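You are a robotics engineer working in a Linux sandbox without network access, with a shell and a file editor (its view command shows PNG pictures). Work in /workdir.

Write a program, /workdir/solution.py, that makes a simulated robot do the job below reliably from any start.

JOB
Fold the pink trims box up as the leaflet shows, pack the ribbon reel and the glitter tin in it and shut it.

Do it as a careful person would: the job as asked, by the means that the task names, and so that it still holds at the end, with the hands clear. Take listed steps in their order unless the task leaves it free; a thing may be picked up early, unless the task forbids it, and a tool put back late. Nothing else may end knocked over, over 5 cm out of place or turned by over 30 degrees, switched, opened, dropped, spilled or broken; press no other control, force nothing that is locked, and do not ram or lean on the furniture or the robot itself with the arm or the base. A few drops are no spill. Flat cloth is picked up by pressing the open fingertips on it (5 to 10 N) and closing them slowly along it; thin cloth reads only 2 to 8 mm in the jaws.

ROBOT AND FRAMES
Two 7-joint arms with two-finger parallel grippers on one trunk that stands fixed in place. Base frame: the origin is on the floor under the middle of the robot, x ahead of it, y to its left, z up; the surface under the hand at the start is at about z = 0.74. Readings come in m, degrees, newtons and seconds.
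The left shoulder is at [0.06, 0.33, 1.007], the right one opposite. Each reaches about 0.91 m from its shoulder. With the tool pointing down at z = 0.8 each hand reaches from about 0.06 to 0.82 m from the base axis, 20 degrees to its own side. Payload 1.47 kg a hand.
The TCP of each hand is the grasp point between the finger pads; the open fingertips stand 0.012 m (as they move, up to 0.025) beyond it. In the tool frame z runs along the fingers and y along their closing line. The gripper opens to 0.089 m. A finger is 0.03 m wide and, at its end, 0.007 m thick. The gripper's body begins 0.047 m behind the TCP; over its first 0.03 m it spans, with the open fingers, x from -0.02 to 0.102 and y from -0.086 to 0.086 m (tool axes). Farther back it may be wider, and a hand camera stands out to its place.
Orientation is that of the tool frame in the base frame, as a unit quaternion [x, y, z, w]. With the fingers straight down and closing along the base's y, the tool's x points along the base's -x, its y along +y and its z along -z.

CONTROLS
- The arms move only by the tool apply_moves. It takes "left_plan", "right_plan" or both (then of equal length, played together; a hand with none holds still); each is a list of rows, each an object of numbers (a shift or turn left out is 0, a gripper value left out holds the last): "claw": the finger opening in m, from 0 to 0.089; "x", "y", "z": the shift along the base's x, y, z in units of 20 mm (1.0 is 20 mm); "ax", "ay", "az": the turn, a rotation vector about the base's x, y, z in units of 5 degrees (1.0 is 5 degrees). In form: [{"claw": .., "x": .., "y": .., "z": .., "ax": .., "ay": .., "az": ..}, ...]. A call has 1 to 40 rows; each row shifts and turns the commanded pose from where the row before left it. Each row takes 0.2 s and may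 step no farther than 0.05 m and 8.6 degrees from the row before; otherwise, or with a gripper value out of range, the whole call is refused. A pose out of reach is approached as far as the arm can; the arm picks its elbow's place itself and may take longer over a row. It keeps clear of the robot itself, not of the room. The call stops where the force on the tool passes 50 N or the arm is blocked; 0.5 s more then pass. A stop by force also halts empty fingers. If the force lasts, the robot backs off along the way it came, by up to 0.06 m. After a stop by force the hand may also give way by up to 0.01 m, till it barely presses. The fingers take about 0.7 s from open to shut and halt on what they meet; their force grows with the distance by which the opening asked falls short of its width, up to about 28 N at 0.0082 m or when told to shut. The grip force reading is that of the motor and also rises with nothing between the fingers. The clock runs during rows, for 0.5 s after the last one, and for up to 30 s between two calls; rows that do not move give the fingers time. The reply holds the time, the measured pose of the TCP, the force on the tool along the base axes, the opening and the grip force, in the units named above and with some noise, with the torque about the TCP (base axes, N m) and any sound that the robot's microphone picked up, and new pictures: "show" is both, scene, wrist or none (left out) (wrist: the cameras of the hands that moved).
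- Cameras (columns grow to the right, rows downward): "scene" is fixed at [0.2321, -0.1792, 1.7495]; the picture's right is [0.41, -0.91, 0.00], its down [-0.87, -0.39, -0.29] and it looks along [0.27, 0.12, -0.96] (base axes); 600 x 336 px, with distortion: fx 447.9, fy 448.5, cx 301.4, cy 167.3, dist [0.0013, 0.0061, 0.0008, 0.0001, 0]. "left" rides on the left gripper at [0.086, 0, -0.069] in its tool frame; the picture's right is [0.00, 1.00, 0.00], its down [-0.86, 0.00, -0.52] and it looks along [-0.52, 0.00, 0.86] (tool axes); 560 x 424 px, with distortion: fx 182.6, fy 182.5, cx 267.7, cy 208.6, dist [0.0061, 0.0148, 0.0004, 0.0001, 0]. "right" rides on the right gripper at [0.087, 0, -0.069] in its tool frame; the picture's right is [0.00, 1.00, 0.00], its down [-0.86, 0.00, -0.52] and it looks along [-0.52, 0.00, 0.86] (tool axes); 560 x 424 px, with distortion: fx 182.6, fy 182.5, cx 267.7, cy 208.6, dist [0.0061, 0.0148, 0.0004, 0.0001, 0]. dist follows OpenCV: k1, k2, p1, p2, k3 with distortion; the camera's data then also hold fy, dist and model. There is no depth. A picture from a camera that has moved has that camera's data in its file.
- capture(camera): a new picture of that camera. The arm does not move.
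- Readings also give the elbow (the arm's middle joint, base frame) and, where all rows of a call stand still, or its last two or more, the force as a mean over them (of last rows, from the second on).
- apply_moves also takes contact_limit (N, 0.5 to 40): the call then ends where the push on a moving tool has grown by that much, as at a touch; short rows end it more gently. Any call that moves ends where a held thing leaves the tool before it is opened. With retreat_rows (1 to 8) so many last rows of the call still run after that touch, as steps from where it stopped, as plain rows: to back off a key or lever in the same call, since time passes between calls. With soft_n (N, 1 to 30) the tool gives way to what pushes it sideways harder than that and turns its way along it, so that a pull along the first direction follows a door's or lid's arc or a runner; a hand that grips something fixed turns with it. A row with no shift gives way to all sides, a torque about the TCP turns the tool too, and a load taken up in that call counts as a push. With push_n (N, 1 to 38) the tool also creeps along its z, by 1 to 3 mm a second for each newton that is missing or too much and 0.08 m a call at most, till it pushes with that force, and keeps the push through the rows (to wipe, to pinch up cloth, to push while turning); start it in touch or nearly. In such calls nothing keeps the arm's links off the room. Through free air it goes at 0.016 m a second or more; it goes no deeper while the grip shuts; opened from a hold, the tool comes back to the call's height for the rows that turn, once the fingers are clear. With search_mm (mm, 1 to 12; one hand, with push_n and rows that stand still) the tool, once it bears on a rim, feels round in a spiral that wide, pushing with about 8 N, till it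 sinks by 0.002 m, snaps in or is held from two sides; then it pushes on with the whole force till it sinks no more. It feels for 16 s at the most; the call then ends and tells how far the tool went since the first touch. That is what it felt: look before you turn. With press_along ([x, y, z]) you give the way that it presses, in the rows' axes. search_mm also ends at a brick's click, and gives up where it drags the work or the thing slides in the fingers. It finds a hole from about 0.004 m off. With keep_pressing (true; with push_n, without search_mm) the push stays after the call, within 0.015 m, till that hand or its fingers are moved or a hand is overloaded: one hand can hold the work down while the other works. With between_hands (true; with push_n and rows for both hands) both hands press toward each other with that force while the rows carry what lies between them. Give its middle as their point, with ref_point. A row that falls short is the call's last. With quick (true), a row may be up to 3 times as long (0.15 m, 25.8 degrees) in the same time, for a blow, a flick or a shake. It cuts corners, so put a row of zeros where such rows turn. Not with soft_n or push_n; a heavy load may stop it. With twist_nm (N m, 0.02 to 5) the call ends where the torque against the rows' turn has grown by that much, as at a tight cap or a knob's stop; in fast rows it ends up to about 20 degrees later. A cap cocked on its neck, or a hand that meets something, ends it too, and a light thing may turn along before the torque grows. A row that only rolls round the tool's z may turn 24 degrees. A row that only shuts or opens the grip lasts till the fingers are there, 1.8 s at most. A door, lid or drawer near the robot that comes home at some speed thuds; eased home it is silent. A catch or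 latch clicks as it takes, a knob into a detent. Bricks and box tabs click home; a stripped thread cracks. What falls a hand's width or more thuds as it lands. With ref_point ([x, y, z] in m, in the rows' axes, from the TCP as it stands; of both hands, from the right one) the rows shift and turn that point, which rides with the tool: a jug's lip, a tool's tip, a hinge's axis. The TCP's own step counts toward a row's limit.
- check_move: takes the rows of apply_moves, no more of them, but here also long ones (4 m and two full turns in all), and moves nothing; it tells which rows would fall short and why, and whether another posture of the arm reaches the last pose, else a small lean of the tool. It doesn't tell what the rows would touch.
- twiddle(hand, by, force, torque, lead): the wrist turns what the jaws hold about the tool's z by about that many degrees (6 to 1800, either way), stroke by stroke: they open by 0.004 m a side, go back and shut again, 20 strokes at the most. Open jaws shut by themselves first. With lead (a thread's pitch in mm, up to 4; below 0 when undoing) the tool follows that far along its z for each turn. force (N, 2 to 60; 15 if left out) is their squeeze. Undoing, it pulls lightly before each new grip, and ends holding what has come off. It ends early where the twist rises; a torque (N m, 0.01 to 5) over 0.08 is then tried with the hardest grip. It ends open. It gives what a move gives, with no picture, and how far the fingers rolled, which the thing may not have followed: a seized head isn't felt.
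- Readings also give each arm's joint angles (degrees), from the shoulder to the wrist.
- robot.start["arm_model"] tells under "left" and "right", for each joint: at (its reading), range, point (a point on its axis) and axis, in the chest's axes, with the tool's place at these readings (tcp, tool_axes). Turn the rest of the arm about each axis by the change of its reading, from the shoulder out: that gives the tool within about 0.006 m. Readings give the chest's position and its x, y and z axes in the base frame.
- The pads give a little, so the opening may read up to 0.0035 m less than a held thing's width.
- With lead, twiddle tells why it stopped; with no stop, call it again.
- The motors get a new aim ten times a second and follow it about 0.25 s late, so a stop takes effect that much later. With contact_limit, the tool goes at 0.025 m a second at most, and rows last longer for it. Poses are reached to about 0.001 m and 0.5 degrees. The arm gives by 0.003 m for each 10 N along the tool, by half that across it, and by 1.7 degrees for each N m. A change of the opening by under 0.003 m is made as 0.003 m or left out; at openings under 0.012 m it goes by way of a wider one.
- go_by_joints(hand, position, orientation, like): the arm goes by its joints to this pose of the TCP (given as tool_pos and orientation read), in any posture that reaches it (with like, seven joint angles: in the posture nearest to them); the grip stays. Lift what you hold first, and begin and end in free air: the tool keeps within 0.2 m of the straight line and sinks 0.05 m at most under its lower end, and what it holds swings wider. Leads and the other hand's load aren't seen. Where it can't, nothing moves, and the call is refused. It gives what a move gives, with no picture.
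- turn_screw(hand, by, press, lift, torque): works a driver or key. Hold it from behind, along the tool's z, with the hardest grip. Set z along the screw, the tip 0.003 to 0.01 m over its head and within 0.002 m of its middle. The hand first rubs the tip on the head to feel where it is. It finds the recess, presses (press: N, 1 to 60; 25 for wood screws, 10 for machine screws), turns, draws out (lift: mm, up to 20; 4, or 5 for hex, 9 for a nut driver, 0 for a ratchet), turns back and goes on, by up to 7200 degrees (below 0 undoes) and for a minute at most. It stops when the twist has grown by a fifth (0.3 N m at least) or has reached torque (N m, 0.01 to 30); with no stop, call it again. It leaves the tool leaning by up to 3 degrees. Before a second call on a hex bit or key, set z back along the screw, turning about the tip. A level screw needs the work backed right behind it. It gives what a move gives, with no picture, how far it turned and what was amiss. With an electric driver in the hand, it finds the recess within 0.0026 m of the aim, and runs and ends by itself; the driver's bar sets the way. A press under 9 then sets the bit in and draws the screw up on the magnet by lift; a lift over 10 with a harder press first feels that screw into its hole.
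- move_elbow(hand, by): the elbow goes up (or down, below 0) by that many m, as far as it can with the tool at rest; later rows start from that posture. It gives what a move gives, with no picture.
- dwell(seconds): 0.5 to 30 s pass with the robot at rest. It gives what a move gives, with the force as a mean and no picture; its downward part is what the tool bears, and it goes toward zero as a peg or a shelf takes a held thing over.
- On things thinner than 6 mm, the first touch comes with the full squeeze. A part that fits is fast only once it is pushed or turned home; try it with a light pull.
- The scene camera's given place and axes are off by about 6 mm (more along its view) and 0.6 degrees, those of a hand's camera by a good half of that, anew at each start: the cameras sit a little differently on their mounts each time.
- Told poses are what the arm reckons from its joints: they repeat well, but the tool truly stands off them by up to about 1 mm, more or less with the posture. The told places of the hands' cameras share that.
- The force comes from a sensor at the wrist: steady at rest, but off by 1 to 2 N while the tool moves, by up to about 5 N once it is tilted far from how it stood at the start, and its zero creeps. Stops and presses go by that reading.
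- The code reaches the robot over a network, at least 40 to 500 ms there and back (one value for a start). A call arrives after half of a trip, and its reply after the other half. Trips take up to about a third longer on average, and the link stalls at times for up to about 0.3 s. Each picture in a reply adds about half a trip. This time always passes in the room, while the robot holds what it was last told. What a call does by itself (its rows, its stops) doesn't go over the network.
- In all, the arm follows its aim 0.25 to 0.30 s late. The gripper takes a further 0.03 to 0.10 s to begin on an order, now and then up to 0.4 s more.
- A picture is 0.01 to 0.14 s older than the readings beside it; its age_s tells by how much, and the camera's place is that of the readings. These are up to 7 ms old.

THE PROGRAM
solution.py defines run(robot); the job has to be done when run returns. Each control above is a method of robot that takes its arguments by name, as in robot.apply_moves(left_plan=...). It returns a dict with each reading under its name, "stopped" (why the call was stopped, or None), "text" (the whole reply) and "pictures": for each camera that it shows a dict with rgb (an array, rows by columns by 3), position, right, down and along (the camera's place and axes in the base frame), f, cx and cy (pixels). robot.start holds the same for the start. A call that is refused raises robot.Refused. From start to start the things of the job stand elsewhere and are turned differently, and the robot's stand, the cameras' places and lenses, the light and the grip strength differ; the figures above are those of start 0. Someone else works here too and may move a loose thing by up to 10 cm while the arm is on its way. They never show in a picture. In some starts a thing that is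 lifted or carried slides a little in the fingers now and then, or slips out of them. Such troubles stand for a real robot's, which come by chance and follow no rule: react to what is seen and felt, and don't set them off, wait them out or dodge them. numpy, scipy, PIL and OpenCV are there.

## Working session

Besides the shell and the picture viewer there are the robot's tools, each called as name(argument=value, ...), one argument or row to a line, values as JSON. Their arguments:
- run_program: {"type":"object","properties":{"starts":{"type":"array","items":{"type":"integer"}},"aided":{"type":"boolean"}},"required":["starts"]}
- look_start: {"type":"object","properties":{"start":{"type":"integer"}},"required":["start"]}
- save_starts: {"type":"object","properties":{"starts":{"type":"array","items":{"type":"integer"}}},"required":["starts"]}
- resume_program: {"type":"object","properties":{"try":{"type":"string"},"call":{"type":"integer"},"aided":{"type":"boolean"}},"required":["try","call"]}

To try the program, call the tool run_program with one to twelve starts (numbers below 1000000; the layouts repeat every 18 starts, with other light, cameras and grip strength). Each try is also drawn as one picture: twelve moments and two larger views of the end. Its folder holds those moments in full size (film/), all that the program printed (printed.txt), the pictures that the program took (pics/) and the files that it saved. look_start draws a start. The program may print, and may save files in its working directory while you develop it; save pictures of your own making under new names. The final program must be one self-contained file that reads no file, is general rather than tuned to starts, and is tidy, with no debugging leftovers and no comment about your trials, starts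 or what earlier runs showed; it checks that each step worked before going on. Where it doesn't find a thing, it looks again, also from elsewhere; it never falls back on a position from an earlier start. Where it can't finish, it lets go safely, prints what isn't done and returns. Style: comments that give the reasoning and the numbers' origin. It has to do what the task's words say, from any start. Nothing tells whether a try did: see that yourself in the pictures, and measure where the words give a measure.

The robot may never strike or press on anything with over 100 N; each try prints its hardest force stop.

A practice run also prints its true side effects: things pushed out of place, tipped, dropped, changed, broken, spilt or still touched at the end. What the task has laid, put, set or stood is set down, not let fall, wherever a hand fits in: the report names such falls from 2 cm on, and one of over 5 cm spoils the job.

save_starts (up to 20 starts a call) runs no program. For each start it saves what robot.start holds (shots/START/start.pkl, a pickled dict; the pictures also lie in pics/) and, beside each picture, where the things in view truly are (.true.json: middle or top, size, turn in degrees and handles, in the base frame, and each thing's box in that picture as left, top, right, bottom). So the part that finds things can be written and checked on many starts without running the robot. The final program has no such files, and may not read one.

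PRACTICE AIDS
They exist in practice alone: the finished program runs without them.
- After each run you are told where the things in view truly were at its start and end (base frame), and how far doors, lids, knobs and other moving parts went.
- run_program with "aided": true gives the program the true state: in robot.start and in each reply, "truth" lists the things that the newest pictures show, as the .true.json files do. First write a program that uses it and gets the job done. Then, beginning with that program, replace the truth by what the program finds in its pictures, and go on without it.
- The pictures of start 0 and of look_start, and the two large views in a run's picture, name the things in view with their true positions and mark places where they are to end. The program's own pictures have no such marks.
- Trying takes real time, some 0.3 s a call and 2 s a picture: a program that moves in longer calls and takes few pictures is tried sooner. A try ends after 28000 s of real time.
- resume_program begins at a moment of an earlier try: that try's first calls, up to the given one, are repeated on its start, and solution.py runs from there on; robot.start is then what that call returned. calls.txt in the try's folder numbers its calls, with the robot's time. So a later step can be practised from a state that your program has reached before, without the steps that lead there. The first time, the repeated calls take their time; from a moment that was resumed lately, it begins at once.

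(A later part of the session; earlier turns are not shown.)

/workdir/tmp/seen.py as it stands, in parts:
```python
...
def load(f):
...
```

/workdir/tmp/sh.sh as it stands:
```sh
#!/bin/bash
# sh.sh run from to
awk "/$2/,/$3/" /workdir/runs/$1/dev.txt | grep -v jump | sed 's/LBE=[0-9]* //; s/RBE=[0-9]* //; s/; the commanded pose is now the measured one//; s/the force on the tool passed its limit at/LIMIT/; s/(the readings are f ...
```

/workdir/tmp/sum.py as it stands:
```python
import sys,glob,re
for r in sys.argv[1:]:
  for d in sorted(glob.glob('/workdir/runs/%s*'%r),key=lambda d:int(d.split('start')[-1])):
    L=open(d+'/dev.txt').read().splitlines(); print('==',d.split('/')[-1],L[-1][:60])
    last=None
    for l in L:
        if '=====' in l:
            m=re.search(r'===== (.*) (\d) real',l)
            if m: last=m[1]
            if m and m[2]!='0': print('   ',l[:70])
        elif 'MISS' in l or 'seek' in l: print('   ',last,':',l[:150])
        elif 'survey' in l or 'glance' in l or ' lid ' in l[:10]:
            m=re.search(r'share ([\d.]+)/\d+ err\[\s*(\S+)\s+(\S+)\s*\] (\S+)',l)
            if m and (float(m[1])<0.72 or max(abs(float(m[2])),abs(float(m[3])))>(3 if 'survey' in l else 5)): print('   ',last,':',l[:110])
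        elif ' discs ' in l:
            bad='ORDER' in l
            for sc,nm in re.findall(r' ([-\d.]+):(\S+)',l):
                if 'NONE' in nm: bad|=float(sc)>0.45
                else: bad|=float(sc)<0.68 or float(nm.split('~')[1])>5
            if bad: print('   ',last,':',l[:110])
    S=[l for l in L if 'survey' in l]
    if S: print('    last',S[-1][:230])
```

```bash
cd /workdir; python tmp/sum.py 063 | grep -v "^    last" | cut -c1-200; tmp/sh.sh 063_start8 "shut the lid 0" "shut the lid 2" 220
```

```text
== 063_start1 #446 ===== end real 1426 sim 1068
    fold up the right lid wing : #243 glance 595 -133 179.1 share 0.71/111 err[-0.9 -2. ] 0.0
    pack the ribbon reel : #355 glance 595 -17 160.1 share 0.64/96 err[-0.3 -0.5] 0.1
    shut the lid : #445 survey 589 -17 199.5 share 0.93/887 err[-1.  -4.2] 0.4 | FW=92/90 WT=84/81 IW=102/98 BW=79/88 lid=97/94 L
== 063_start3 #434 ===== end real 1398 sim 952
    fold up the left lid wing : #261 glance 531 -84 213.1 share 0.80/111 err[-5.1  1.9] -0.9
    pack the ribbon reel : #333 discs loose 2  0.84:tin~6.1 0.83:reel~3.1
    pack the ribbon reel : #342 glance 532 30 179.3 share 0.67/106 err[-0.7 -1.6] 0.1
    pack the glitter tin : #354 discs loose 1  0.84:tin~7.1 0.35:NONE(412,104)
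    pack the glitter tin : #358 discs close 1  0.82:tin~9.1
== 063_start5 #455 ===== end real 1548 sim 1130
    roll the inner wall over : #229 glance 457 -122 400.7 share 0.58/180 err[ 1.4 -0. ] 0.8
    fold up the right lid wing : #250 glance 454 -123 399.9 share 0.61/141 err[-0.6  0.6] -0.0
    pack the glitter tin : #399 glance 457 -108 321.2 share 0.64/87 err[-1.1  0.6] 0.1
== 063_start6 #484 ===== end real 1584 sim 1220
    roll the inner wall over : #226 MISS the holding hand met something on its way down
    #231 ===== roll the inner wall over 1 real 706 sim 554
    pack the ribbon reel : #357 glance 524 -77 158.1 share 0.68/110 err[ 0.7 -1.2] -0.3
    shut the lid : #413 MISS the right hand was stopped: out of reach
    shut the lid : #427 survey 520 -84 156.8 share 0.85/875 err[-1.3  3.4] -0.7 | FW=81/90 WT=76/82 IW=98/98 BW=47/46 lid=35/34 L
    #427 ===== shut the lid 1 real 1336 sim 1006
== 063_start7 #417 ===== end real 1331 sim 935
    pack the ribbon reel : #343 glance 467 -92 179.2 share 0.69/101 err[ 0.9 -0.3] 0.1
    pack the glitter tin : #364 glance 469 -93 179.0 share 0.68/97 err[-0.5  0.2] -0.0
== 063_start8 #584 ===== end real 1762 sim 1405
    fold up the left side : #56 glance 346 -157 173.3 share 0.97/122 err[-0.9  5.1] -0.2
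    fold up the left side : #71 MISS the finger found no edge to lift
    #79 ===== fold up the left side 1 real 240 sim 186
    roll the inner wall over : #260 MISS the holding hand met something on its way down
    #265 ===== roll the inner wall over 1 real 789 sim 606
    pack the glitter tin : #427 glance 437 -1 179.7 share 0.65/96 err[0.5 1. ] -0.1
    shut the lid : #440 glance 438 -5 180.1 share 0.70/162 err[-0.4  4.7] 0.3
    #481 ===== shut the lid 1 real 1478 sim 1157
    shut the lid : #485 glance 442 -6 179.8 share 0.68/160 err[-3.3  6.4] -0.2
    shut the lid : #501 MISS the right hand was stopped: out of reach
    #515 ===== shut the lid 2 real 1576 sim 1237
    shut the lid : #519 glance 446 -6 179.6 share 0.69/160 err[-3.6  6.1] -0.0
    shut the lid : #524 glance 447 2 179.6 share 0.71/210 err[-1.5 -1.4] 0.2
    shut the lid : #535 MISS the right hand was stopped: out of reach
    #549 ===== shut the lid 3 real 1663 sim 1317
    shut the lid : #569 MISS the right hand was stopped: out of reach
    #583 ===== shut the lid 4 real 1757 sim 1396
== 063_start9 #488 ===== end real 1440 sim 1085
    #53 ===== fold up a side 1 real 146 sim 121
    fold up a side : #54 MISS no posture of the arms reaches there
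    #57 ===== fold up a side 2 real 154 sim 127
    pack the ribbon reel : #414 glance 518 -120 179.4 share 0.67/94 err[1.7 1.1] 0.1
    pack the ribbon reel : #422 survey 520 -114 179.4 share 0.90/482 err[-0.  -4.3] 0.2 | FW=92/90 WT=82/81 IW=99/98 LF=69/77 RS=89/90 RL
    pack the glitter tin : #435 glance 521 -119 179.3 share 0.67/98 err[-1.1 -0.3] -0.0
    shut the lid : #447 glance 519 -121 179.5 share 0.70/149 err[0.5 2. ] 0.2
== 063_start11 #513 ===== end real 1597 sim 1232
    fold up a side : #45 MISS the finger found no edge to lift
    #53 ===== fold up a side 1 real 144 sim 116
    fold up a side : #54 MISS no posture of the arms reaches there
    #57 ===== fold up a side 2 real 151 sim 122
    fold up the right lid wing : #292 glance 560 -120 179.4 share 0.71/110 err[-0.9 -0.1] -0.6
    pack the ribbon reel : #422 glance 560 -32 159.1 share 0.69/101 err[ 0.4 -0.3] -0.1
    shut the lid : #456 glance 561 -34 158.4 share 0.69/106 err[-1.1  1.1] -0.8
== 063_start12 #420 ===== end real 1370 sim 1038
    find the box : #3 seek box [ 424.2 -247.5    5.6] 0.77
    find the box : #5 seek leaflet [979.5  -6.   -9.2] 0.49
    pack the glitter tin : #365 glance 444 -3 180.1 share 0.64/106 err[-1.5  0.2] -0.1
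    shut the lid : #377 glance 447 -7 179.9 share 0.78/166 err[-4.2  5.1] -0.4
== 063_start13 #462 ===== end real 1445 sim 1089
    #55 ===== fold up a side 1 real 157 sim 131
    roll the inner wall over : #235 MISS the holding hand met something on its way down
    #241 ===== roll the inner wall over 1 real 716 sim 555
    fold up the lid flap : #376 survey 448 -55 179.7 share 0.91/421 err[ 0.  -4.9] 0.2 | FW=90/90 WT=85/82 IW=104/97 LF=71/76 RS=89/89 RL
    pack the ribbon reel : #379 discs loose 2  0.86:tin~6.5 0.79:reel~1.0
    pack the ribbon reel : #383 discs close 1  0.83:reel~5.1
    pack the ribbon reel : #388 glance 448 -59 179.5 share 0.70/104 err[-0.2 -1.1] 0.0
    pack the ribbon reel : #397 survey 449 -56 179.6 share 0.91/392 err[-0.6 -4.1] 0.1 | FW=90/90 WT=86/82 IW=104/97 LF=72/76 RS=89/89 RL
    pack the glitter tin : #400 discs loose 1  0.85:tin~6.2 0.45:NONE(649,71)
    pack the glitter tin : #404 discs close 1  0.82:tin~5.9
    pack the glitter tin : #418 survey 449 -55 179.6 share 0.91/413 err[-0.4 -4.8] 0.1 | FW=90/90 WT=84/82 IW=103/97 LF=70/76 RS=89/89 RL
    shut the lid : #461 survey 449 -46 179.5 share 0.93/797 err[-0.3 -3.6] 0.4 | FW=88/90 WT=85/82 IW=104/97 BW=82/88 lid=94/94 L
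== 063_start16 #479 ===== end real 1550 sim 1116
    fold up the left lid wing : #324 glance 578 -170 139.2 share 0.68/104 err[-2.9  1.4] -1.2
    pack the ribbon reel : #404 glance 578 -152 159.3 share 0.68/96 err[-0.2  0. ] -0.0
    pack the glitter tin : #425 glance 578 -152 159.1 share 0.66/91 err[-0.8 -0.2] -0.4
== 063_start17 #431 ===== end real 1291 sim 940
    pack the ribbon reel : #357 glance 428 14 180.3 share 0.64/102 err[0.8 2.5] -0.0
    pack the glitter tin : #378 glance 430 16 180.4 share 0.65/96 err[-0.3  0.5] -0.1
#436 ===== shut the lid 0 real 1301 sim 982
#436 plan right hinge[ 0.  71.5] along[-1.  0.] cam[-1.  0.] score 24 spare 35 hold [ 91.5 -18.   32. ] z[  0.  69. -72.] x[  0. -72. -69.]
#438   l tip[ 140.2 -348.5  217.9] e[-0.5  0.6  0.2] F[-0.5 -0.2  0.4] w36
#440 glance 438 -5 180.1 share 0.70/162 err[-0.4  4.7] 0.3
#441   l tip[ 93.8 -17.7  77. ] e[-0.7  0.2 -0. ] F[-0.5 -0.9  0.4] w36
#442   l tip[ 94.7 -17.5  31.5] e[ 0.1  0.4 -0.5] F[-0.4 -0.8  0.2] w36
#443   l tip[ 91.1 -17.3  32.1] e[-0.4  0.5  0.3] F[-0.5 -0.7  0.1] w3
#444   r tip[198.  556.5 229.9] e[-0.4  0.3 -0. ] F[ 0.1 -0.2  0.5] w89
#446 glance 440 0 179.5 share 0.85/167 err[-1.8  0.3] -0.3
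#447   r tip[ -3.6 222.8 117.2] e[0.  0.7 0.1] F[0.2 0.  0.5] w89
#448   r tip[ -4.4 243.6  63.4] e[-0.6  0.5 -0.1] F[ 0.1 -0.2  0.6] w89
#449   r tip[ -4.1 225.7  16.2] e[-0.5  0.6 -0.3] F[ 0.3 -0.1  0.6] w89
#450   r tip[ -3.4 222.9   9.5] e[ 0.2 -0.2  0.4] F[ 0.7 -0.3  1.8] w89
#451   r tip[ -4.5 214.2   9.3] e[-0.7  1.1  0. ] F[-0.   2.3  0.7] w89
#452   r tip[ -4.1 213.8   9.4] e[-0.4  1.7  0.1] F[-0.7  3.7  0.4] w89
#453   r tip[ -0.1  29.5 191.2] e[-0.1 -0.1  0.4] F[0.2 0.  0.5] w89
#454   r tip[ -0.2 -56.7 130.2] e[-0.2  0.2 -0.4] F[0.  0.  0.7] w89 BW=4 FW=90 IW=96 LFE=90 LS=89 lid=17 RLW=99 RS=89 WT=83 box[ 0.9 -1.4]
#455   r tip[  0.8 -38.6 132.3] e[ 0.8  0.3 -0.3] F[ 0.8 -0.4  0.4] w89 BW=4 FW=90 IW=96 LFE=90 LS=89 lid=17 RLW=99 RS=90 WT=83 box[ 1.  -1.4]
#456   r tip[ -0.8 -11.8 121.5] e[-0.9  0.2  0.4] F[0.2 0.  0.5] w32 BW=4 FW=90 IW=96 LFE=90 LS=89 lid=17 RLW=99 RS=90 WT=83 box[ 0.9 -1.4]
#457   l tip[ 92.9 -13.4  32.1] e[-0.3  0.4  0.6] F[-0.3 -0.9 -0.1] w24
#458   l tip[ 93.7 -62.2  82.4] e[0.3 0.2 0.5] F[-0.2 -1.1  0.1] w24
#459   l tip[  93.1 -183.1  121.7] e[-0.3 -0.7 -0.2] F[-0.1 -1.   0. ] w24
#461   r tip[ -0.2 -23.2 102.2] e[-0.1  0.8  0. ] F[0.1 0.  0.6] w32 BW=4 FW=90 IW=96 LFE=90 LLW=99 LS=89 lid=17 RS=90 WT=83 box[ 0.9 -1.4]
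#462   r tip[ -0.1 -33.1  74.7] e[-0.1  0.1  0.6] F[0.3 0.  0.5] w32 BW=4 FW=90 IW=96 LFE=90 LLW=99 LS=89 lid=17 RS=90 WT=83 box[ 0.9 -1.4]
#463   r tip[ -0.4 -68.8  71.4] e[-0.4 -0.1  0.3] F[0.1 0.1 0.7] w89 BW=4 FW=90 IW=96 LFE=90 LLW=99 LS=89 lid=17 RS=90 WT=83 box[ 0.9 -1.4]
#464   r tip[  0.2 -81.3  43.8] e[ 0.1 -0.7  0.6] F[ 0.1 -0.1  0.8] w89 BW=4 FW=90 IW=96 LFE=90 LLW=99 LS=89 lid=17 RS=90 WT=83 box[ 0.9 -1.4]
#465   r tip[ -0.  -80.7  32. ] e[-0.2 -0.1  0.4] F[ 0.3 -0.1  0.9] w89 BW=4 FW=90 IW=96 LFE=90 LLW=99 LS=89 lid=17 RS=90 WT=83 box[ 0.9 -1.4]
#469   r tip[  0.4 -78.6  57.1] e[0.3 0.2 0.3] F[0.2 0.1 0.7] w89 BW=4 FW=90 IW=96 LFE=90 LLW=99 LS=89 lid=17 RS=90 WT=83 box[ 0.9 -1.4]
#470   r tip[ -0.6 -78.6 294.1] e[-0.7  0.2 -0.3] F[ 0.  -0.1  0.7] w89
#473   l tip[ 141.5 -349.3  230.1] e[-0.4  0.4  0.2] F[-0.3 -0.2  0.1] w89
#481 survey 437 3 180.8 share 0.77/832 err[ 2.  -1.8] 0.8 | FW=89/90 WT=77/83 IW=99/96 BW=14/4 lid=-/17 LF=79/76 RS=91/90 RLW=97/99 RBE=88/82 RFE=85/? LS=88/89 LLW=101/99 LBE=84/87 LFE=86/90 | best 12/0/77:5472 12/0/40:4
#481 ===== shut the lid 1 real 1478 sim 1157
#481 plan right hinge[ 0.  71.5] along[-1.  0.] cam[-1.  0.] score 22 spare 35 hold [ 91.5 -18.   32. ] z[  0.  69. -72.] x[  0. -72. -69.]
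#483   l tip[ 131.9 -349.2  217.5] e[-0.2  0.  -0.2] F[-0.2 -0.1  0.1] w36
#485 glance 442 -6 179.8 share 0.68/160 err[-3.3  6.4] -0.2
#486   l tip[ 94.1 -18.4  77.3] e[-0.3 -0.5  0.4] F[-0.2 -0.7  0.1] w36
#487   l tip[ 95.1 -18.2  31.1] e[ 0.7 -0.3 -0.8] F[-0.1 -1.   0. ] w36
#488   l tip[ 91.7 -17.3  31.3] e[ 0.4  0.4 -0.4] F[-0.6 -1.   0.3] w3
#490 glance 444 1 179.7 share 0.76/212 err[-2.  -0.6] 0.2
#491   r tip[ -4.1 222.3 152. ] e[-0.3  0.3  0.2] F[0.1 0.2 0.6] w89
#492   r tip[ -0.1  30.5 180.1] e[-0.   1.3 -1.2] F[0.1 0.1 0.8] w89
#493   r tip[  0.3 -56.6 130.5] e[ 0.4  0.2 -0.3] F[-0.1  0.1  0.5] w89 BW=4 FW=90 IW=96 LFE=90 LS=89 RFE=90 RLW=99 RS=90 WT=83 box[ 1.8 -0.2]
#494   r tip[  0.3 -39.2 133. ] e[ 0.3 -0.2  0.5] F[-0.1 -0.   0.8] w89 BW=4 FW=90 IW=96 LFE=90 LS=89 RFE=90 RLW=99 RS=90 WT=83 box[ 1.8 -0.2]
#495   r tip[ -0.6 -11.8 121.7] e[-0.4  0.2  0.5] F[ 0.2 -0.1  0.7] w33 BW=4 FW=90 IW=96 LFE=90 LS=89 RFE=90 RLW=99 RS=90 WT=83 box[ 1.8 -0.2]
#496   l tip[ 93.6 -12.3  31.3] e[ 0.1 -0.3 -0.1] F[-0.1 -0.8  0. ] w24
#497   l tip[ 93.8 -59.7  82. ] e[-0.1  0.6  0.2] F[-0.1 -0.9  0. ] w24
#498   l tip[  93.3 -180.4  122.1] e[-0.4 -0.1  0.3] F[ 0.1 -0.8  0. ] w24
#500   r tip[ -0.6 -23.7 102.5] e[-0.6  0.3  0.1] F[-0.1  0.1  0.6] w33 BW=4 FW=90 IW=96 LFE=90 LS=89 lid=17 RFE=90 RS=90 WT=83 box[ 1.6 -0.2]
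#501   r tip[  0.2 -25.8  97.1] e[ 0.  12.7 25.2] F[-0.   0.1  0.7] w33 BW=4 FW=90 IW=96 LFE=90 LS=89 lid=17 RFE=90 RS=90 WT=83 box[ 1.6 -0.2] :: right hand out of reach, approached as far as the arm can: row 2 (row 2: j
#501 MISS the right hand was stopped: out of reach
#502   r tip[ -1.9 -25.  128.4] e[  -1.9    0.9 -151.5] F[0.  0.  0.6] w33 :: right hand out of reach, approached as far as the arm can: row 2 (row 2: joint 1 at its end (1 is at the shoulder); short by 0.03 m and 1.0 de
#503   r tip[ 42.4  17.1 279.3] e[ 0.2  0.5 -0.5] F[0.2 0.1 0.6] w33
#506   l tip[ 144.7 -348.6  230.1] e[-0.7  0.5  0.2] F[ 0.  -0.1  0.4] w89
#513   r tip[201.4 561.3 230.1] e[-0.2  0.1  0.2] F[ 0.  -0.2  0.8] w89
#515 survey 440 2 180.6 share 0.77/879 err[ 1.9 -1.4] 1.0 | FW=89/90 WT=77/83 IW=99/96 BW=14/4 lid=-/17 LF=80/76 RS=91/90 RLW=98/99 RBE=88/83 RFE=85/90 LS=88/89 LLW=101/99 LBE=85/87 LFE=84/90 | best 12/0/77:5393 12/18/77
#515 ===== shut the lid 2 real 1576 sim 1237
```

```bash
cd /workdir; tmp/sh.sh 063_start6 "shut the lid 0" "= end" 220;  tmp/sh.sh 063_start12 "shut the lid 0" "= end" 220
```

```text
#387 ===== shut the lid 0 real 1204 sim 918
#387 plan right hinge[ 0.  71.5] along[-1.  0.] cam[-1.  0.] score 22 spare 32 hold [ 91.5 -18.   32. ] z[  0.  69. -72.] x[  0. -72. -69.]
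#389   l tip[ 368.2 -313.2  217.8] e[ 0.2 -0.   0.1] F[-0.6 -0.1 -0.1] w36
#391 glance 524 -77 158.4 share 0.85/165 err[ 1.3 -1.6] 0.2
#392   l tip[ 94.5 -17.8  76.7] e[-0.   0.3 -0.3] F[-1.6  0.2 -0.4] w36
#393   l tip[ 94.2 -18.2  32. ] e[-0.3 -0.2 -0. ] F[-1.5 -0.5 -0.3] w36
#394   l tip[ 91.6 -18.1  31.5] e[ 0.2 -0.3 -0.4] F[-0.8 -0.3 -0.3] w3
#396 glance 527 -80 157.6 share 0.86/165 err[-2.6  0.4] -0.5
#397   r tip[ -3.9 222.1 117.2] e[-0.3  0.   0. ] F[-0.2 -0.2  0.7] w89
#398   r tip[ -4.3 241.   63.3] e[-0.6 -0.3 -0.1] F[ 0.  -0.1  0.6] w89
#399   r tip[ -4.2 225.2  16.5] e[-0.4  0.1  0.1] F[-0.4  0.1  0.5] w89
#400   r tip[ -4.3 223.1   9.5] e[-0.6  0.2  0.5] F[-0.1 -0.2  1. ] w89
#401   r tip[ -4.  223.2   9.2] e[-0.2  0.2  0.8] F[ 0.4 -0.   3.3] w89
#402   r tip[ -4.  214.5   9.2] e[-0.4  1.4  0.2] F[-0.5  3.3  1.8] w89
#403   r tip[  0.2  29.3 191.1] e[ 0.2 -0.3  0.3] F[-0.3  0.6  0.3] w89
#404   r tip[ -0.1 -56.8 130.5] e[-0.2 -0.  -0.3] F[-0.7  0.8  1.3] w89 BW=90 FW=90 IW=98 LFE=90 LLW=99 LS=89 lid=45 LF=76 RLW=99 RS=90 WT=82 box[ 1.4 -0.7]
#405   r tip[  0.7 -38.5 132.9] e[0.6 0.5 0.3] F[-0.4  0.4  2. ] w89 BW=90 FW=90 IW=98 LFE=90 LLW=99 LS=89 lid=44 LF=76 RLW=99 RS=90 WT=82 box[1.4 0.1]
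#406   r tip[  0.1 -12.8 122. ] e[ 0.1 -0.7  0.8] F[ 0.1 -0.7  3. ] w32 BW=88 FW=90 IW=98 LFE=90 LLW=99 LS=89 lid=48 LF=122 RLW=99 RS=90 WT=82 box[1.6 0.7]
#407   l tip[ 94.  -17.9  31.1] e[-0.2  0.1 -0.6] F[-1.2 -0.3 -0.4] w24
#408   l tip[ 94.6 -67.   81.7] e[ 0.2 -0.2 -0.2] F[-1.1 -0.  -0.2] w24
#409   l tip[  95.  -186.3  121.8] e[ 0.6  0.3 -0.1] F[-1.4 -0.1 -0.5] w24
#411   r tip[ -0.  -24.1 102.9] e[-0.2 -0.   0.6] F[ 0.1 -0.9  2.7] w32 BW=89 FW=90 IW=98 LFE=90 LLW=99 LS=89 lid=59 LF=121 RLW=99 RS=90 WT=82 box[1.6 2.7]
#412   r tip[ -0.4 -29.9  87.3] e[-0.3  6.2 14.6] F[-0.9 -0.7  2.2] w32 BW=90 FW=90 IW=98 LFE=90 LLW=99 LS=89 lid=67 LF=115 RLW=99 RS=90 WT=82 box[1.7 7.4] :: right hand out of reach, approached as far as the arm can: ro
#413   r tip[ -0.3 -29.9  87.6] e[-0.3  6.3 14.9] F[-0.4 -0.1  1.8] w32 BW=90 FW=90 IW=98 LFE=90 LLW=99 LS=89 lid=67 LF=114 RLW=99 RS=90 WT=82 box[1.7 7.4] :: right hand out of reach, approached as far as the arm can: ro
#413 MISS the right hand was stopped: out of reach
#414   r tip[ -1.1 -29.6 102.6] e[  -0.8    0.3 -179.2] F[ 0.4 -0.3  1.5] w31 :: right hand out of reach, approached as far as the arm can: row 1 (row 1: joint 1 at its end (1 is at the shoulder); short by 0.018 m and 0.
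#415   r tip[ 42.1  28.4 281.4] e[ 0.   0.8 -0.3] F[0.1 0.2 0.5] w30
#418   r tip[ 83.  553.1 229.6] e[-0.3  0.1 -0.1] F[ 0.1 -0.2  0.8] w88
#422   l tip[ 372.  -312.3  230. ] e[-0.1 -0.3  0.1] F[-0.1  0.2 -0.1] w89
#427 survey 520 -84 156.8 share 0.85/875 err[-1.3  3.4] -0.7 | FW=81/90 WT=76/82 IW=98/98 BW=47/46 lid=35/34 LF=76/77 RS=88/90 RLW=95/99 RBE=87/89 RFE=88/? LS=90/89 LLW=98/99 LBE=92/88 LFE=88/? | best 60/18/77:2254 48/36
#427 ===== shut the lid 1 real 1336 sim 1006
#427   place [524.6  30.  180. ] spare 1, here 17
#427   place [524.6  30.  160. ] spare 0, here 17
#427   place [524.6 -15.  180. ] spare 35, here 17
#427 plan left  score 30 spare 35
#429   l tip[ 372.8 -312.1  218.4] e[ 0.2 -0.1 -0.4] F[-0.1 -0.  -0.3] w46
#431 glance 519 -79 157.5 share 0.96/156 err[ 0.8 -0.4] 0.1
#432   l tip[ 94.5   0.2 241.4] e[ 0.   0.2 -0.5] F[-0.4  0.1 -0.1] w46
#433   l tip[94.3  0.1 72.6] e[-0.2  0.1 -0.3] F[-0.4  0.   0.1] w46
#434   l tip[94.8  0.1 27.6] e[ 0.3  0.1 -0.3] F[-0.   0.1  0.1] w46
#435   l tip[92.   0.4 27.7] e[ 0.5  0.4 -0.1] F[-0.1 -0.3 -0.1] w3
#436   l tip[104.7 -27.4  27.8] e[ 0.1 -0.2 -0.4] F[-0.2  0.4 -0.2] w3
#437   l tip[91.4 -0.  29.2] e[-0.1 -0.  -0.3] F[ 0.1  0.1 -0.2] w46
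#438   l tip[ 91.6  -0.4 241.9] e[ 0.2 -0.4 -0.4] F[ 0.2 -0.3 -0.6] w46
#441   l tip[ 224.3 -365.1  230.2] e[-0.3 -0.1  0.3] F[-0.   0.2 -0.2] w89
#443 survey 524 -18 180.1 share 0.86/378 err[1.1 3. ] 0.1 | FW=81/90 WT=80/82 IW=99/98 BW=42/46 lid=41/34 LF=74/77 RS=91/90 RLW=95/99 RBE=88/89 RFE=90/? LS=88/89 LLW=97/99 LBE=88/88 LFE=90/?
#443 plan right hinge[ 0.  71.5] along[-1.  0.] cam[-1.  0.] score 24 spare 35 hold [ 91.5 -18.   32. ] z[  0.  69. -72.] x[  0. -72. -69.]
#445   l tip[ 223.2 -368.5  217.6] e[ 0.   0.  -0.1] F[-0.1  0.3  0.1] w36
#447 glance 527 -13 180.0 share 0.92/129 err[-1.5 -2. ] -0.0
#448   l tip[ 93.5 -17.8  76.6] e[-0.9  0.2 -0.4] F[-1.1  0.4 -0.6] w36
#449   l tip[ 94.7 -18.   31.5] e[ 0.3  0.1 -0.4] F[-1.   0.4 -0.4] w36
#450   l tip[ 91.7 -17.9  31.5] e[ 0.3 -0.  -0.3] F[-0.5  0.3 -0.4] w3
#452 glance 529 -16 180.6 share 0.79/196 err[-2.4  1.5] 0.6
#453   r tip[ -3.4 222.4 250.4] e[0.2 0.4 0.4] F[0.2 0.1 0.7] w88
#454   r tip[ -0.  -39.2 147.3] e[-0.2  0.4  0.2] F[-0.2  0.4  1. ] w88
#455   r tip[  0.5 -56.4 130.7] e[0.5 0.4 0.1] F[0.9 1.2 1.5] w88 BW=82 FW=90 IW=98 LLW=99 LS=89 lid=56 LF=77 RLW=99 RS=90 WT=82 box[ 1.5 -1. ]
#456   r tip[  0.2 -39.1 132.6] e[ 0.3 -0.   0.2] F[0.5 0.2 1.7] w88 BW=82 FW=90 IW=98 LFE=90 LLW=99 LS=89 lid=56 LF=76 RLW=99 RS=90 WT=82 box[ 1.5 -1. ]
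#457   r tip[  0.2 -12.9 122.2] e[ 0.  -0.8  1. ] F[ 0.3 -2.1  3. ] w32 BW=81 FW=90 IW=98 LFE=90 LLW=99 LS=89 lid=58 LF=108 RLW=99 RS=90 WT=82 box[ 1.5 -0.1]
#458   l tip[ 93.5 -19.5  31. ] e[ 0.2 -0.  -0.5] F[-0.9  0.5 -0.7] w24
#459   l tip[ 93.2 -68.6  81.8] e[ 0.3 -0.7 -0.1] F[-1.2  0.3 -0.5] w24
#460   l tip[  92.9 -188.3  122.1] e[-0.  -0.4  0.2] F[-1.4  0.5 -0.4] w24
#462   r tip[  0.5 -23.9 102.8] e[ 0.6 -0.   0.4] F[ 0.9 -0.2  2.2] w32 BW=84 FW=90 IW=98 LFE=90 LLW=98 LS=89 lid=66 LF=102 RLW=99 RS=90 WT=82 box[1.7 6.4]
#463   r tip[  0.9 -33.   74.1] e[ 0.8  0.4 -0.1] F[-0.2  0.5  2.2] w32 BW=88 FW=90 IW=98 LFE=90 LLW=98 LS=89 lid=78 LF=95 RLW=99 RS=90 WT=82 box[ 2.1 12.4]
#464   r tip[  0.3 -68.9  71.4] e[ 0.2 -0.2  0.3] F[0.4 1.4 2.1] w89 BW=87 FW=90 IW=98 LFE=90 LLW=98 LS=89 lid=79 LF=94 RLW=99 RS=90 WT=82 box[1.  3.9]
#465   r tip[ -0.1 -80.4  43.3] e[-0.1  0.2 -0. ] F[-0.4 -0.2  2.4] w89 BW=87 FW=90 IW=98 LFE=90 LLW=98 LS=89 lid=89 LF=90 RLW=99 RS=90 WT=82 box[ 2.1 -6. ]
#466   r tip[ -0.1 -80.6  31.9] e[-0.1  0.2  0.4] F[ 0.3 -0.   2.1] w89 BW=88 FW=90 IW=98 LFE=90 LLW=98 LS=90 lid=95 LF=85 RLW=99 RS=90 WT=82 box[ 2.1 -5.5]
#470   r tip[  0.4 -78.8  56.8] e[ 0.4 -0.   0.1] F[0.  0.8 0.5] w89 BW=88 FW=90 IW=98 LFE=90 LLW=98 LS=90 lid=95 LF=85 RLW=99 RS=90 WT=82 box[ 2.1 -5.6]
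#471   r tip[  1.6 -77.1 226. ] e[  1.7   1.7 -68.5] F[0.  0.5 0.4] w89 :: right hand out of reach, approached as far as the arm can: row 6 (row 6: the arm is stretched; short by 0.035 m and 0.0 degrees)
#472   r tip[ 22.8 -59.7 294.3] e[ 0.3 -0.2 -0.3] F[0.4 0.5 0.9] w89
#475   l tip[ 225.8 -366.9  229.8] e[ 0.1 -0.2 -0.1] F[-0.1  0.  -0.1] w89
#483 survey 527 -8 179.9 share 0.84/822 err[-0.6 -1.2] -0.3 | FW=87/90 WT=86/82 IW=104/98 BW=84/88 lid=93/95 LF=90/85 RS=89/90 RLW=90/99 RBE=86/? RFE=88/? LS=90/90 LLW=91/98 LBE=86/90 LFE=90/90 | best 88/90/90/90/90/90/9
#484 ===== end real 1584 sim 1220
#373 ===== shut the lid 0 real 1130 sim 857
#373 plan right hinge[ 0.  71.5] along[-1.  0.] cam[-1.  0.] score 18 spare 27 hold [ 91.5 -18.   32. ] z[  0.  69. -72.] x[  0. -72. -69.]
#375   l tip[ 141.4 -355.   217.7] e[-0.3 -0.6 -0. ] F[-0.1 -0.2  0.5] w36
#377 glance 447 -7 179.9 share 0.78/166 err[-4.2  5.1] -0.4
#378   l tip[ 94.5 -18.   76.4] e[-0.   0.1 -0.6] F[0.5 0.3 0.5] w36
#379   l tip[ 94.4 -18.1  32.3] e[-0.  -0.   0.4] F[0.4 0.4 0.5] w36
#380   l tip[ 91.6 -18.6  32.4] e[ 0.1 -0.7  0.5] F[0.7 0.3 0.5] w3
#381   r tip[206.4 553.2 230.3] e[-0.  -0.1  0.4] F[0.3 0.2 0.3] w89
#383 glance 447 -2 180.1 share 0.83/173 err[-0.8  1.2] -0.1
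#384   r tip[ -3.9 221.4 117.6] e[-0.2 -0.6  0.4] F[0.1 0.3 0.1] w89
#385   r tip[ -3.8 241.8  64. ] e[0.  0.2 0.6] F[0.  0.2 0.2] w89
#386   r tip[ -3.8 224.5  16.8] e[ 0.  -0.5  0.4] F[0.1 0.5 0.2] w89
#387   r tip[ -3.8 222.4   9.4] e[ 0.  -0.6  0.4] F[0.2 0.8 0.9] w89
#388   r tip[ -3.9 222.3   9.3] e[-0.1 -0.7  1.1] F[0.8 0.7 3.2] w89
#389   r tip[ -3.9 213.9   9.5] e[-0.2  0.9  0.5] F[-0.1  2.7  0.8] w89
#390   r tip[ -4.1 213.5   9.5] e[-0.4  1.5  0.5] F[-0.1  4.2  1.2] w89
#391   r tip[  0.2  30.3 190.6] e[ 0.1  0.5 -0.1] F[0.3 1.5 0.1] w89
#392   r tip[  0.2 -56.  130.3] e[ 0.   0.8 -0.3] F[-0.3  1.3  0.9] w89 BW=90 FW=90 IW=96 LLW=99 LS=89 lid=44 LF=76 RLW=99 RS=90 WT=84 box[ 0.2 -2.4]
#393   r tip[  0.  -38.4 133.1] e[-0.1  0.5  0.5] F[0.  0.5 0.9] w89 BW=90 FW=90 IW=96 LFE=90 LLW=99 LS=89 lid=43 LF=76 RLW=99 RS=90 WT=84 box[ 0.2 -2.4]
#394   r tip[ -0.4 -12.7 121.7] e[-0.3 -0.7  0.7] F[-0.1 -1.1  2.7] w32 BW=88 FW=90 IW=96 LFE=90 LLW=99 LS=89 lid=48 LF=125 RLW=99 RS=90 WT=84 box[ 0.2 -2.1]
#395   l tip[ 91.5 -15.   32. ] e[-0.3 -0.4  0.4] F[0.4 0.3 0.7] w24
#396   l tip[ 92.4 -64.4  81.6] e[ 0.4 -0.9 -0.1] F[0.5 0.2 0.1] w24
#397   l tip[  92.2 -183.6  122.4] e[ 0.3 -0.2  0.7] F[0.3 0.4 0.5] w24
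#399   r tip[ -0.2 -23.6 102.9] e[-0.1  0.2  0.5] F[-0.4  0.2  1.7] w32 BW=88 FW=90 IW=96 LFE=90 LLW=99 LS=89 lid=60 LF=123 RLW=99 RS=90 WT=84 box[0.8 0.8]
#400   r tip[  0.1 -33.   75.1] e[0.  0.3 0.9] F[0.1 1.7 1.7] w32 BW=90 FW=90 IW=96 LFE=90 LLW=99 LS=89 lid=73 LF=118 RLW=99 RS=90 WT=84 box[0.8 4.9]
#401   r tip[  0.3 -68.7  71.4] e[ 0.3 -0.1  0.3] F[0.3 0.8 1.8] w89 BW=89 FW=90 IW=96 LFE=90 LLW=99 LS=89 lid=76 LF=97 RLW=99 RS=90 WT=84 box[-0.3 -1.9]
#402   r tip[  0.  -80.8  44. ] e[ 0.  -0.2  0.9] F[-0.1 -0.1  1.5] w89 BW=90 FW=90 IW=96 LFE=90 LLW=99 LS=89 lid=86 LF=94 RLW=99 RS=90 WT=84 box[ 0.2 -6.1]
#403   r tip[  0.1 -80.9  32.1] e[ 0.1 -0.3  0.5] F[0.  0.9 2. ] w89 BW=90 FW=90 IW=96 LFE=90 LLW=99 LS=89 lid=92 LF=88 RLW=99 RS=90 WT=84 box[ 0.2 -6.1]
#407   r tip[ -0.6 -79.1  57.6] e[-0.6 -0.3  0.9] F[0.2 0.3 0.1] w89 BW=88 FW=90 IW=96 LFE=90 LLW=99 LS=90 lid=93 LF=87 RLW=99 RS=90 WT=84 box[ 0.2 -6.1]
#408   r tip[  0.3 -78.9 292.6] e[ 0.3 -0.1 -1.1] F[0.  0.8 0.2] w89
#411   l tip[ 145.6 -353.9  230.1] e[-0.3 -0.1  0.2] F[-0.2 -0.1  0.1] w89
#419 survey 448 3 179.8 share 0.93/775 err[-1.2 -0.7] 0.2 | FW=90/90 WT=74/84 IW=98/96 BW=82/88 lid=94/93 LF=91/87 RS=90/90 RLW=90/99 RBE=87/? RFE=84/? LS=91/90 LLW=90/99 LBE=90/90 LFE=85/90 | best 88/90/90/90/90/90/90:0
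#420 ===== end real 1370 sim 1038
```

```bash
cd /workdir; grep -A60 "shut the lid 0" runs/063_start6/dev.txt | grep jump | head -4; grep -A100 "shut the lid 0" runs/063_start8/dev.txt | grep "jump" | head -12; python - <<'EOF'
import pickle
s=pickle.load(open('shots/0/start.pkl','rb'))
for h in('left','right'): print(s['arm_model'][h]['range'], s['arm_model'][h]['axis'])
EOF
for s in 6 8 13; do tmp/sh.sh 063_start$s "roll the inner wall over 0" "roll the inner wall over 1" 200 | grep -v place; done
```

```text
#388   l jump [ -5 -49   0 154   0  75  -5]
#390   l jump [ 25  16   1 119  55  57  57]
#395   r jump [ 65 -25 -63 149 -25  38  49]
#410   l jump [ -4 -49   0 153   0  76  -5]
#437   l jump [ -4 -49   0 153   0  75  -4]
#439   l jump [ 34 -12   0 153  76  37  61]
#445   r jump [ 74 -20 -63 146 -14  38  27]
#460   l jump [ -5 -49   0 153   0  76  -5]
#471   r jump [-50 -36  -2 146  -1  70 -51]
#474   l jump [42 14  2 84 -1 81 44]
#476   l jump [ -4 -49   0 154   0  75  -4]
#477   l jump [ 90 -29   2 125 -29  85 -85]
#479   l jump [ -5 -49   0 153   0  76  -5]
#480   r jump [ -4  24   3  64  25 107  62]
#482   r jump [-50 -36  -2 146  -1  70 -51]
#484   l jump [ 33 -19   1 154  69  38  71]
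[[-175.0, 175.0], [-116.0, 118.0], [-175.0, 175.0], [-3.0, 181.0], [-175.0, 175.0], [-95.0, 178.0], [-175.0, 175.0]] [[0.0, 0.0, -1.0], [0.6544, 0.7561, 0.0], [0.1059, -0.0916, -0.9901], [0.4875, 0.8726, -0.0286], [-0.8422, 0.4787, 0.2481], [0.494, 0.8695, -0.0006], [0.0007, 0.0003, 1.0]]
[[-175.0, 175.0], [-116.0, 118.0], [-175.0, 175.0], [-3.0, 181.0], [-175.0, 175.0], [-95.0, 178.0], [-175.0, 175.0]] [[0.0, 0.0, 1.0], [-0.9751, -0.2216, 0.0], [0.1385, -0.6094, 0.7807], [-0.2232, 0.7488, 0.6241], [0.8928, 0.4141, -0.1775], [-0.4209, 0.9071, -0.0007], [0.0013, -0.0002, -1.0]]
#220 ===== roll the inner wall over 0 real 681 sim 530
#220 plan left  score 24 spare 29 hold [91.5  0.  26. ] z[  0. -69. -72.] x[  0.  72. -69.]
#222   r tip[ 90.1 554.5 219.9] e[ 0.   0.  -0.5] F[-0.6 -0.1  0.2] w56
#224 glance 522 -76 158.5 share 0.94/78 err[1.4 0.5] -0.5
#225   r tip[94.4 -0.1 70.9] e[-0.2 -0.2 -0.2] F[-0.1 -0.5 -0.1] w56
#226   r tip[94.2 -0.  29.1] e[-0.4 -0.2  3.1] F[-0.4 -0.4  0.2] w56 :: row 2: TOUCH
#226 MISS the holding hand met something on its way down
#227   r tip[ 95.4   0.1 146.4] e[ 1.2  0.2 -0.6] F[-0.  -0.2 -0.4] w56
#231 survey 523 -75 158.9 share 0.96/401 err[ 0.5 -0.9] -0.1 | FW=40/39 RS=76/77 RBE=87/88 RFE=82/83 LS=78/78 LBE=87/88 LFE=83/82
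#231 ===== roll the inner wall over 1 real 706 sim 554
#238 ===== roll the inner wall over 0 real 726 sim 551
#238 plan left  score 35 spare 35
#240   l tip[ 331.4 -156.7  218.8] e[ 0.4 -0.  -0. ] F[-0.2 -0.3 -0.3] w46
#242 glance 451 17 139.4 share 0.89/102 err[0.  0.4] -0.2
#243   l tip[-94.8  -0.5 128.3] e[-0.2 -0.4  0.1] F[ 0.1  0.1 -0.1] w46
#244   l tip[-94.7  -0.   73.1] e[-0.3  0.1  0.1] F[0. 0. 0.] w46
#245   l tip[-94.1  -0.4  27.8] e[ 0.3 -0.3 -0.2] F[-0.  -0.1 -0.1] w46
#246   l tip[-92.    0.1  27.7] e[-0.5  0.  -0. ] F[-0.2 -0.2  0.1] w3
#247   l tip[-86.4   7.2  28.5] e[-0.3  0.2  0.2] F[0.  0.1 0. ] w3
#248   l tip[-91.5   0.3  29.9] e[0.  0.3 0.3] F[ 0.1 -0.1 -0.1] w46
#249   l tip[-91.4  -0.3 127.9] e[ 0.1 -0.3 -0.1] F[ 0.  -0.1 -0.2] w46
#252   l tip[ 119.6 -395.   230. ] e[0.1 0.  0.1] F[ 0.1  0.  -0.1] w89
#254 survey 418 -44 179.8 share 0.89/442 err[0.9 1.2] -0.0 | FW=37/34 WT=-/10 RS=76/76 RBE=89/87 RFE=82/84 LS=77/78 LBE=89/87 LFE=79/80
#254 plan left  score 26 spare 32 hold [91.5  0.  26. ] z[  0. -69. -72.] x[  0.  72. -69.]
#256   r tip[176.1 516.2 220.3] e[-0.1 -0.2 -0.1] F[0.4 0.2 0.1] w56
#258 glance 419 -44 179.6 share 0.88/82 err[-0.   0.7] -0.3
#259   r tip[94.8 -0.2 70.6] e[ 0.2 -0.1 -0.3] F[ 0.5  0.  -0.1] w56
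#260   r tip[93.4 -0.8 29. ] e[-1.1 -0.7  3.1] F[0.3 0.  0.2] w56 :: row 2: TOUCH
#260 MISS the holding hand met something on its way down
#261   r tip[ 94.6  -0.  146.6] e[ 1.2  0.7 -0.2] F[ 0.   0.  -0.1] w56
#265 survey 417 -44 179.9 share 0.91/440 err[0.8 1. ] -0.1 | FW=37/34 WT=-/10 RS=77/77 RBE=88/85 RFE=82/84 LS=77/77 LBE=88/87 LFE=79/80
#265 ===== roll the inner wall over 1 real 789 sim 606
#229 ===== roll the inner wall over 0 real 691 sim 532
#229 plan left  score 17 spare 29 hold [-91.5   0.   26. ] z[  0. -69. -72.] x[  0.  72. -69.]
#231   r tip[173.4 367.2 220.3] e[-0.8  0.1 -0.1] F[-0.2  0.4  0.1] w56
#233 glance 452 -211 173.9 share 0.87/88 err[ 0.3 -1.4] 0.2
#234   r tip[-94.    0.4  71.1] e[0.4 0.4 0. ] F[-0.3  0.2 -0.1] w56
#235   r tip[-94.2   0.4  29.5] e[0.2 0.4 3.4] F[-0.   0.2  0.1] w56 :: row 2: TOUCH
#235 MISS the holding hand met something on its way down
#236   r tip[-94.    0.2 146.7] e[ 0.2 -0.2  0.2] F[-0.1  0.5 -0.5] w56
#239   r tip[173.5 368.5 229.8] e[-0.4  0.5 -0.1] F[-0.   0.1 -0.1] w89
#241 survey 452 -213 173.9 share 0.94/426 err[-0.2  0.3] 0.1 | FW=40/35 WT=-/10 RS=75/74 RBE=86/87 RFE=79/80 LS=78/78 LBE=89/88 LFE=81/78
#241 ===== roll the inner wall over 1 real 716 sim 555
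```

```bash
cd /workdir; for s in 9 11 13; do tmp/sh.sh 063_start$s "fold up a side 0" "fold up a side 1" 170 | grep -v place; done;  tmp/sh.sh 063_start8 "fold up the left side 0" "left side 1" 170 | grep -v place; grep -h calib runs/063_start{8,9,11,13}/dev.txt
```

```text
#27 ===== fold up a side 0 real 69 sim 58
#27 plan left hinge[ 91.5 -25. ] along[0. 1.] cam[0. 1.] score 27 spare 35 hold [-30.   0.   3.] z[ -0. -69. -72.] x[ 71.  51. -49.]
#29   r tip[338.5 443.7 217.4] e[-0.3 -0.2 -0.3] F[ 0.4 -0.1 -0.1] w0
#31 glance 664 -197 168.0 share 0.98/90 err[-0.4  1.2] 0.1
#32   r tip[-37.3 -10.5  75.3] e[-0.4 -0.3  0.4] F[-0.1 -0.5  0.4] w0
#33   r tip[-37.5 -10.5  15.9] e[-0.6 -0.4  0. ] F[ 0.3 -0.3  0.5] w0
#34   r tip[-38.9 -10.8  10.5] e[-2.  -0.5 -5.5] F[ 7.4  2.9 20.6] w0
#35   r tip[-38.9 -10.8  10.7] e[-3.4 -1.5  0.1] F[ 1.2  0.2 19.1] w0
#37 glance 665 -196 168.2 share 0.97/71 err[ 0.3 -0.1] 0.3
#38   l tip[107.6 -21.9  85.9] e[-0.2 -0.7 -0.3] F[ 0.2 -0.1 -0.3] w89
#39   l tip[111.  -22.   63.1] e[ 0.1 -0.8 -0.3] F[ 0.3 -0.3 -0.2] w89
#40   l tip[111.  -21.1  16.4] e[ 0.2  0.  -0. ] F[ 0.3 -0.3 -0.3] w89
#41   l tip[108.6 -21.3   9.5] e[-0.2 -0.2  0.5] F[ 0.2 -0.4  1.3] w89
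#42   l tip[100.1 -21.5   9.3] e[ 2.2 -0.2 -0. ] F[ 5.1 -1.5  3.4] w89
#43   l tip[ 20.7 -25.6  54.6] e[-0.2 -0.6 -0.6] F[ 0.5  0.  -0.3] w89
#45   l tip[ 73.6 -25.9  56.3] e[-0.1 -0.9 -0.1] F[ 0.6  0.4 -0.3] w89
#46   l tip[ 73.9 -25.8 127.5] e[ 0.1 -0.7 -0.5] F[ 0.4  0.1 -0.6] w89
#48   r tip[-33.3  -9.1  94.8] e[  5.2   1.3 -17.1] F[ 0.1 -0.4  0.6] w0
#51   r tip[339.5 443.3 229.8] e[ 0.  -0.2 -0.1] F[ 0.2 -0.3  0.1] w89
#53 survey 669 -198 167.9 share 0.99/403 err[0.2 0.3] 0.2 | RS=9/10 | best 10:316 0:281 20:276
#53 ===== fold up a side 1 real 146 sim 121
#27 ===== fold up a side 0 real 72 sim 64
#27 plan left hinge[ 91.5 -25. ] along[0. 1.] cam[0. 1.] score 27 spare 35 hold [-30.   0.   3.] z[ -0. -69. -72.] x[ 71.  51. -49.]
#29   r tip[444.3 360.4 218. ] e[-0.3 -0.   0.3] F[-0.1 -0.1 -0.1] w0
#31 glance 605 -118 191.4 share 0.98/90 err[ 0.3 -0.6] -0.1
#32   r tip[-37.3  -9.9  75.1] e[-0.2  0.2  0.2] F[-0.3 -0.1  0.2] w0
#33   r tip[-37.2 -10.2  16.4] e[-0.  -0.1  0.5] F[-0.4 -0.2  0. ] w0
#34   r tip[-38.5 -10.3  10.8] e[-1.4 -0.1 -5.2] F[ 7.2  1.8 19.6] w0
#35   r tip[-38.5 -10.3  10.8] e[-3.5 -1.   0. ] F[ 1.3  0.  20.8] w0
#37 glance 606 -118 191.5 share 0.96/73 err[ 0.5 -0.2] 0.1
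#38   l tip[108.2 -21.4  86.8] e[ 0.4 -0.2  0.6] F[0.  0.2 0.1] w89
#39   l tip[111.4 -21.6  64.2] e[ 0.6 -0.3  0.8] F[0.1 0.3 0.2] w89
#40   l tip[111.2 -21.7  17.1] e[ 0.4 -0.5  0.7] F[-0.   0.3 -0.1] w89
#41   l tip[109.1 -22.    9.4] e[ 0.3 -0.7  0.4] F[ 0.7 -0.   1.2] w89
#42   l tip[ 99.  -20.7  11.4] e[1.  0.6 2.2] F[1.6 0.2 3. ] w89
#43   l tip[ 97.3 -20.5  11.6] e[1.8 0.8 2.4] F[1.6 0.1 2.8] w89
#44   l tip[ 94.4 -20.2  11.6] e[1.3 1.  2.4] F[ 2.1 -0.1  3.4] w89
#45   l tip[ 93.  -20.2  11.5] e[1.9 1.  2.3] F[2.5 0.3 3.5] w89
#45 MISS the finger found no edge to lift
#46   l tip[ 91.1 -21.2 112.2] e[ 0.1  0.  -0.2] F[0.  0.2 0. ] w89
#48   r tip[-32.8  -8.9  97.5] e[  5.2   1.  -14.5] F[-0.4 -0.3  0.2] w0
#51   r tip[444.7 359.9 230.2] e[-0.1 -0.7  0.3] F[-0.2 -0.1  0.2] w89
#53 survey 606 -119 191.4 share 0.98/404 err[-0.1  0.2] -0.0 |  | best 0:352 10:292 20:211
#53 ===== fold up a side 1 real 144 sim 116
#27 ===== fold up a side 0 real 75 sim 62
#27 plan left hinge[ 91.5 -25. ] along[0. 1.] cam[0. 1.] score 27 spare 34 hold [-30.   0.   3.] z[ -0. -69. -72.] x[ 71.  51. -49.]
#29   r tip[168.1 371.1 217.7] e[-0.4 -0.  -0. ] F[ 0.2  0.4 -0.2] w0
#31 glance 451 -209 174.2 share 0.98/90 err[-2.4 -1.5] 0.6
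#32   r tip[-37.5 -10.7  75.3] e[-0.6 -0.4  0.4] F[-0.1  0.2 -0.1] w0
#33   r tip[-38.  -10.3  15.8] e[-1.  -0.  -0.1] F[ 0.  -0.1  0.3] w0
#34   r tip[-37.6 -10.5  11. ] e[-0.8 -0.1 -5.1] F[ 7.9  2.3 22.2] w0
#35   r tip[-37.6 -10.6  11. ] e[-3.7 -1.2  0. ] F[ 1.3 -1.2 21.3] w0
#37 glance 449 -207 173.7 share 0.97/69 err[-0.1 -2.6] 0.2
#38   l tip[108.2 -20.9  85.8] e[ 0.5  0.4 -0.4] F[ 0.  -0.2  0.3] w89
#39   l tip[110.4 -21.2  63.5] e[-0.3  0.1  0.1] F[0.3 0.1 0.1] w89
#40   l tip[110.4 -20.8  16.9] e[-0.3  0.5  0.5] F[0.2 0.1 0. ] w89
#41   l tip[108.9 -21.6   8.8] e[ 0.1 -0.3 -0.2] F[-0.   0.3  0.7] w89
#42   l tip[108.6 -21.2   8.7] e[-0.1  0.1  0.5] F[ 0.8 -0.1  2.2] w89
#43   l tip[101.2 -21.3   8.6] e[ 3.3 -0.  -0.2] F[ 4.1 -0.8  1.4] w89
#44   l tip[101.1 -21.3   8.4] e[ 4.1 -0.  -0.4] F[ 5.6 -2.   2.4] w89
#45   l tip[ 21.  -24.9  55.5] e[0.2 0.  0.4] F[-0.   0.2  0.5] w89
#47   l tip[ 73.7 -25.3  56.2] e[-0.3 -0.3 -0.1] F[0.1 0.3 0.4] w89
#48   l tip[ 73.9 -25.2 128.3] e[-0.1 -0.3  0.4] F[-0.1  0.1  0.5] w89
#50   r tip[-32.7  -8.7 101.3] e[  5.1   0.9 -10.9] F[-0.   0.2 -0.5] w0
#53   r tip[169.8 371.6 230.1] e[-0.6 -0.5  0.2] F[-0.3 -0.1 -0.1] w89
#55 survey 451 -211 173.6 share 0.98/407 err[-0.4  0.1] 0.2 | RS=-/4 | best 0:485 10:468 20:393
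#55 ===== fold up a side 1 real 157 sim 131
#52 ===== fold up the left side 0 real 164 sim 127
#52 plan right hinge[-91.5  25. ] along[-0.  1.] cam[-0.  1.] score 27 spare 35 hold [0. 0. 3.] z[  0.  69. -72.] x[ 71. -51. -49.]
#54   l tip[ 101.4 -493.9  217.9] e[-0.7  0.3  0.2] F[-0.1  0.2 -0.1] w0
#56 glance 346 -157 173.3 share 0.97/122 err[-0.9  5.1] -0.2
#57   l tip[-7.4 10.8 74.9] e[-0.3  0.7  0.1] F[ 0.3 -0.7  0. ] w0
#58   l tip[-7.7 10.5 16.1] e[-0.6  0.3  0.3] F[ 0.2 -0.6  0. ] w0
#59   l tip[-8.2 11.  10.2] e[-1.2  0.7 -5.8] F[ 5.5 -7.6 22.6] w0
#60   l tip[-8.2 11.1 10.4] e[-2.5  3.4  0.1] F[ 1.  -1.3 19. ] w0
#61   r tip[ 58.2 413.9 229.8] e[-0.   0.3 -0.1] F[ 0.2  0.3 -0.3] w89
#63 glance 347 -152 173.4 share 0.93/119 err[-0.5 -0.4] -0.0
#64   r tip[-107.2   28.1  114.9] e[ 0.5 -0.6  0.3] F[ 0.2  0.1 -0.1] w89
#65   r tip[-110.6   28.8   63.7] e[0.1 0.1 0.3] F[ 0.1  0.  -0.1] w89
#66   r tip[-110.3   28.3   16.5] e[ 0.4 -0.5  0.1] F[0.3 0.2 0.1] w89
#67   r tip[-108.7   29.     9.6] e[0.  0.2 0.6] F[0.6 0.5 1.3] w89
#68   r tip[-99.8  28.1  11.1] e[-1.8 -0.6  2. ] F[-1.7  0.8  3.2] w89
#69   r tip[-97.4  28.3  11.6] e[-1.6 -0.4  2.5] F[-1.8  0.1  2.9] w89
#70   r tip[-95.6  28.4  11.4] e[-1.8 -0.4  2.3] F[-1.9  0.3  3.1] w89
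#71   r tip[-93.   28.7  11.5] e[-1.5 -0.1  2.4] F[-1.6 -0.2  2.6] w89
#71 MISS the finger found no edge to lift
#72   r tip[-91.2  28.9 111.8] e[ 0.2  0.1 -0.2] F[0.1 0.2 0.1] w89
#74   l tip[-3.7  9.  98.2] e[  4.   -4.3 -13.8] F[ 0.2 -0.5 -0.1] w0
#77   l tip[ 104.4 -494.4  230.3] e[-0.3  0.3  0.4] F[-0.1  0.2  0.3] w89
#79 survey 345 -153 173.5 share 0.96/420 err[0.8 0.9] -0.1 | RS=76/76 | best 0:1986 10:1908 20:1899
#79 ===== fold up the left side 1 real 240 sim 186
#20 calib 344 -152 173.7 share 0.98/1261 err[0.5 0.8] -0.1 | 
#20 calib 664 -196 168.0 share 0.99/1295 err[0.1 0.5] 0.0 | 
#20 calib 605 -119 191.3 share 0.98/1245 err[ 0.  -0.2] -0.1 | 
#20 calib 449 -209 173.6 share 0.97/1245 err[-0.6 -0.6] 0.0 | 
```

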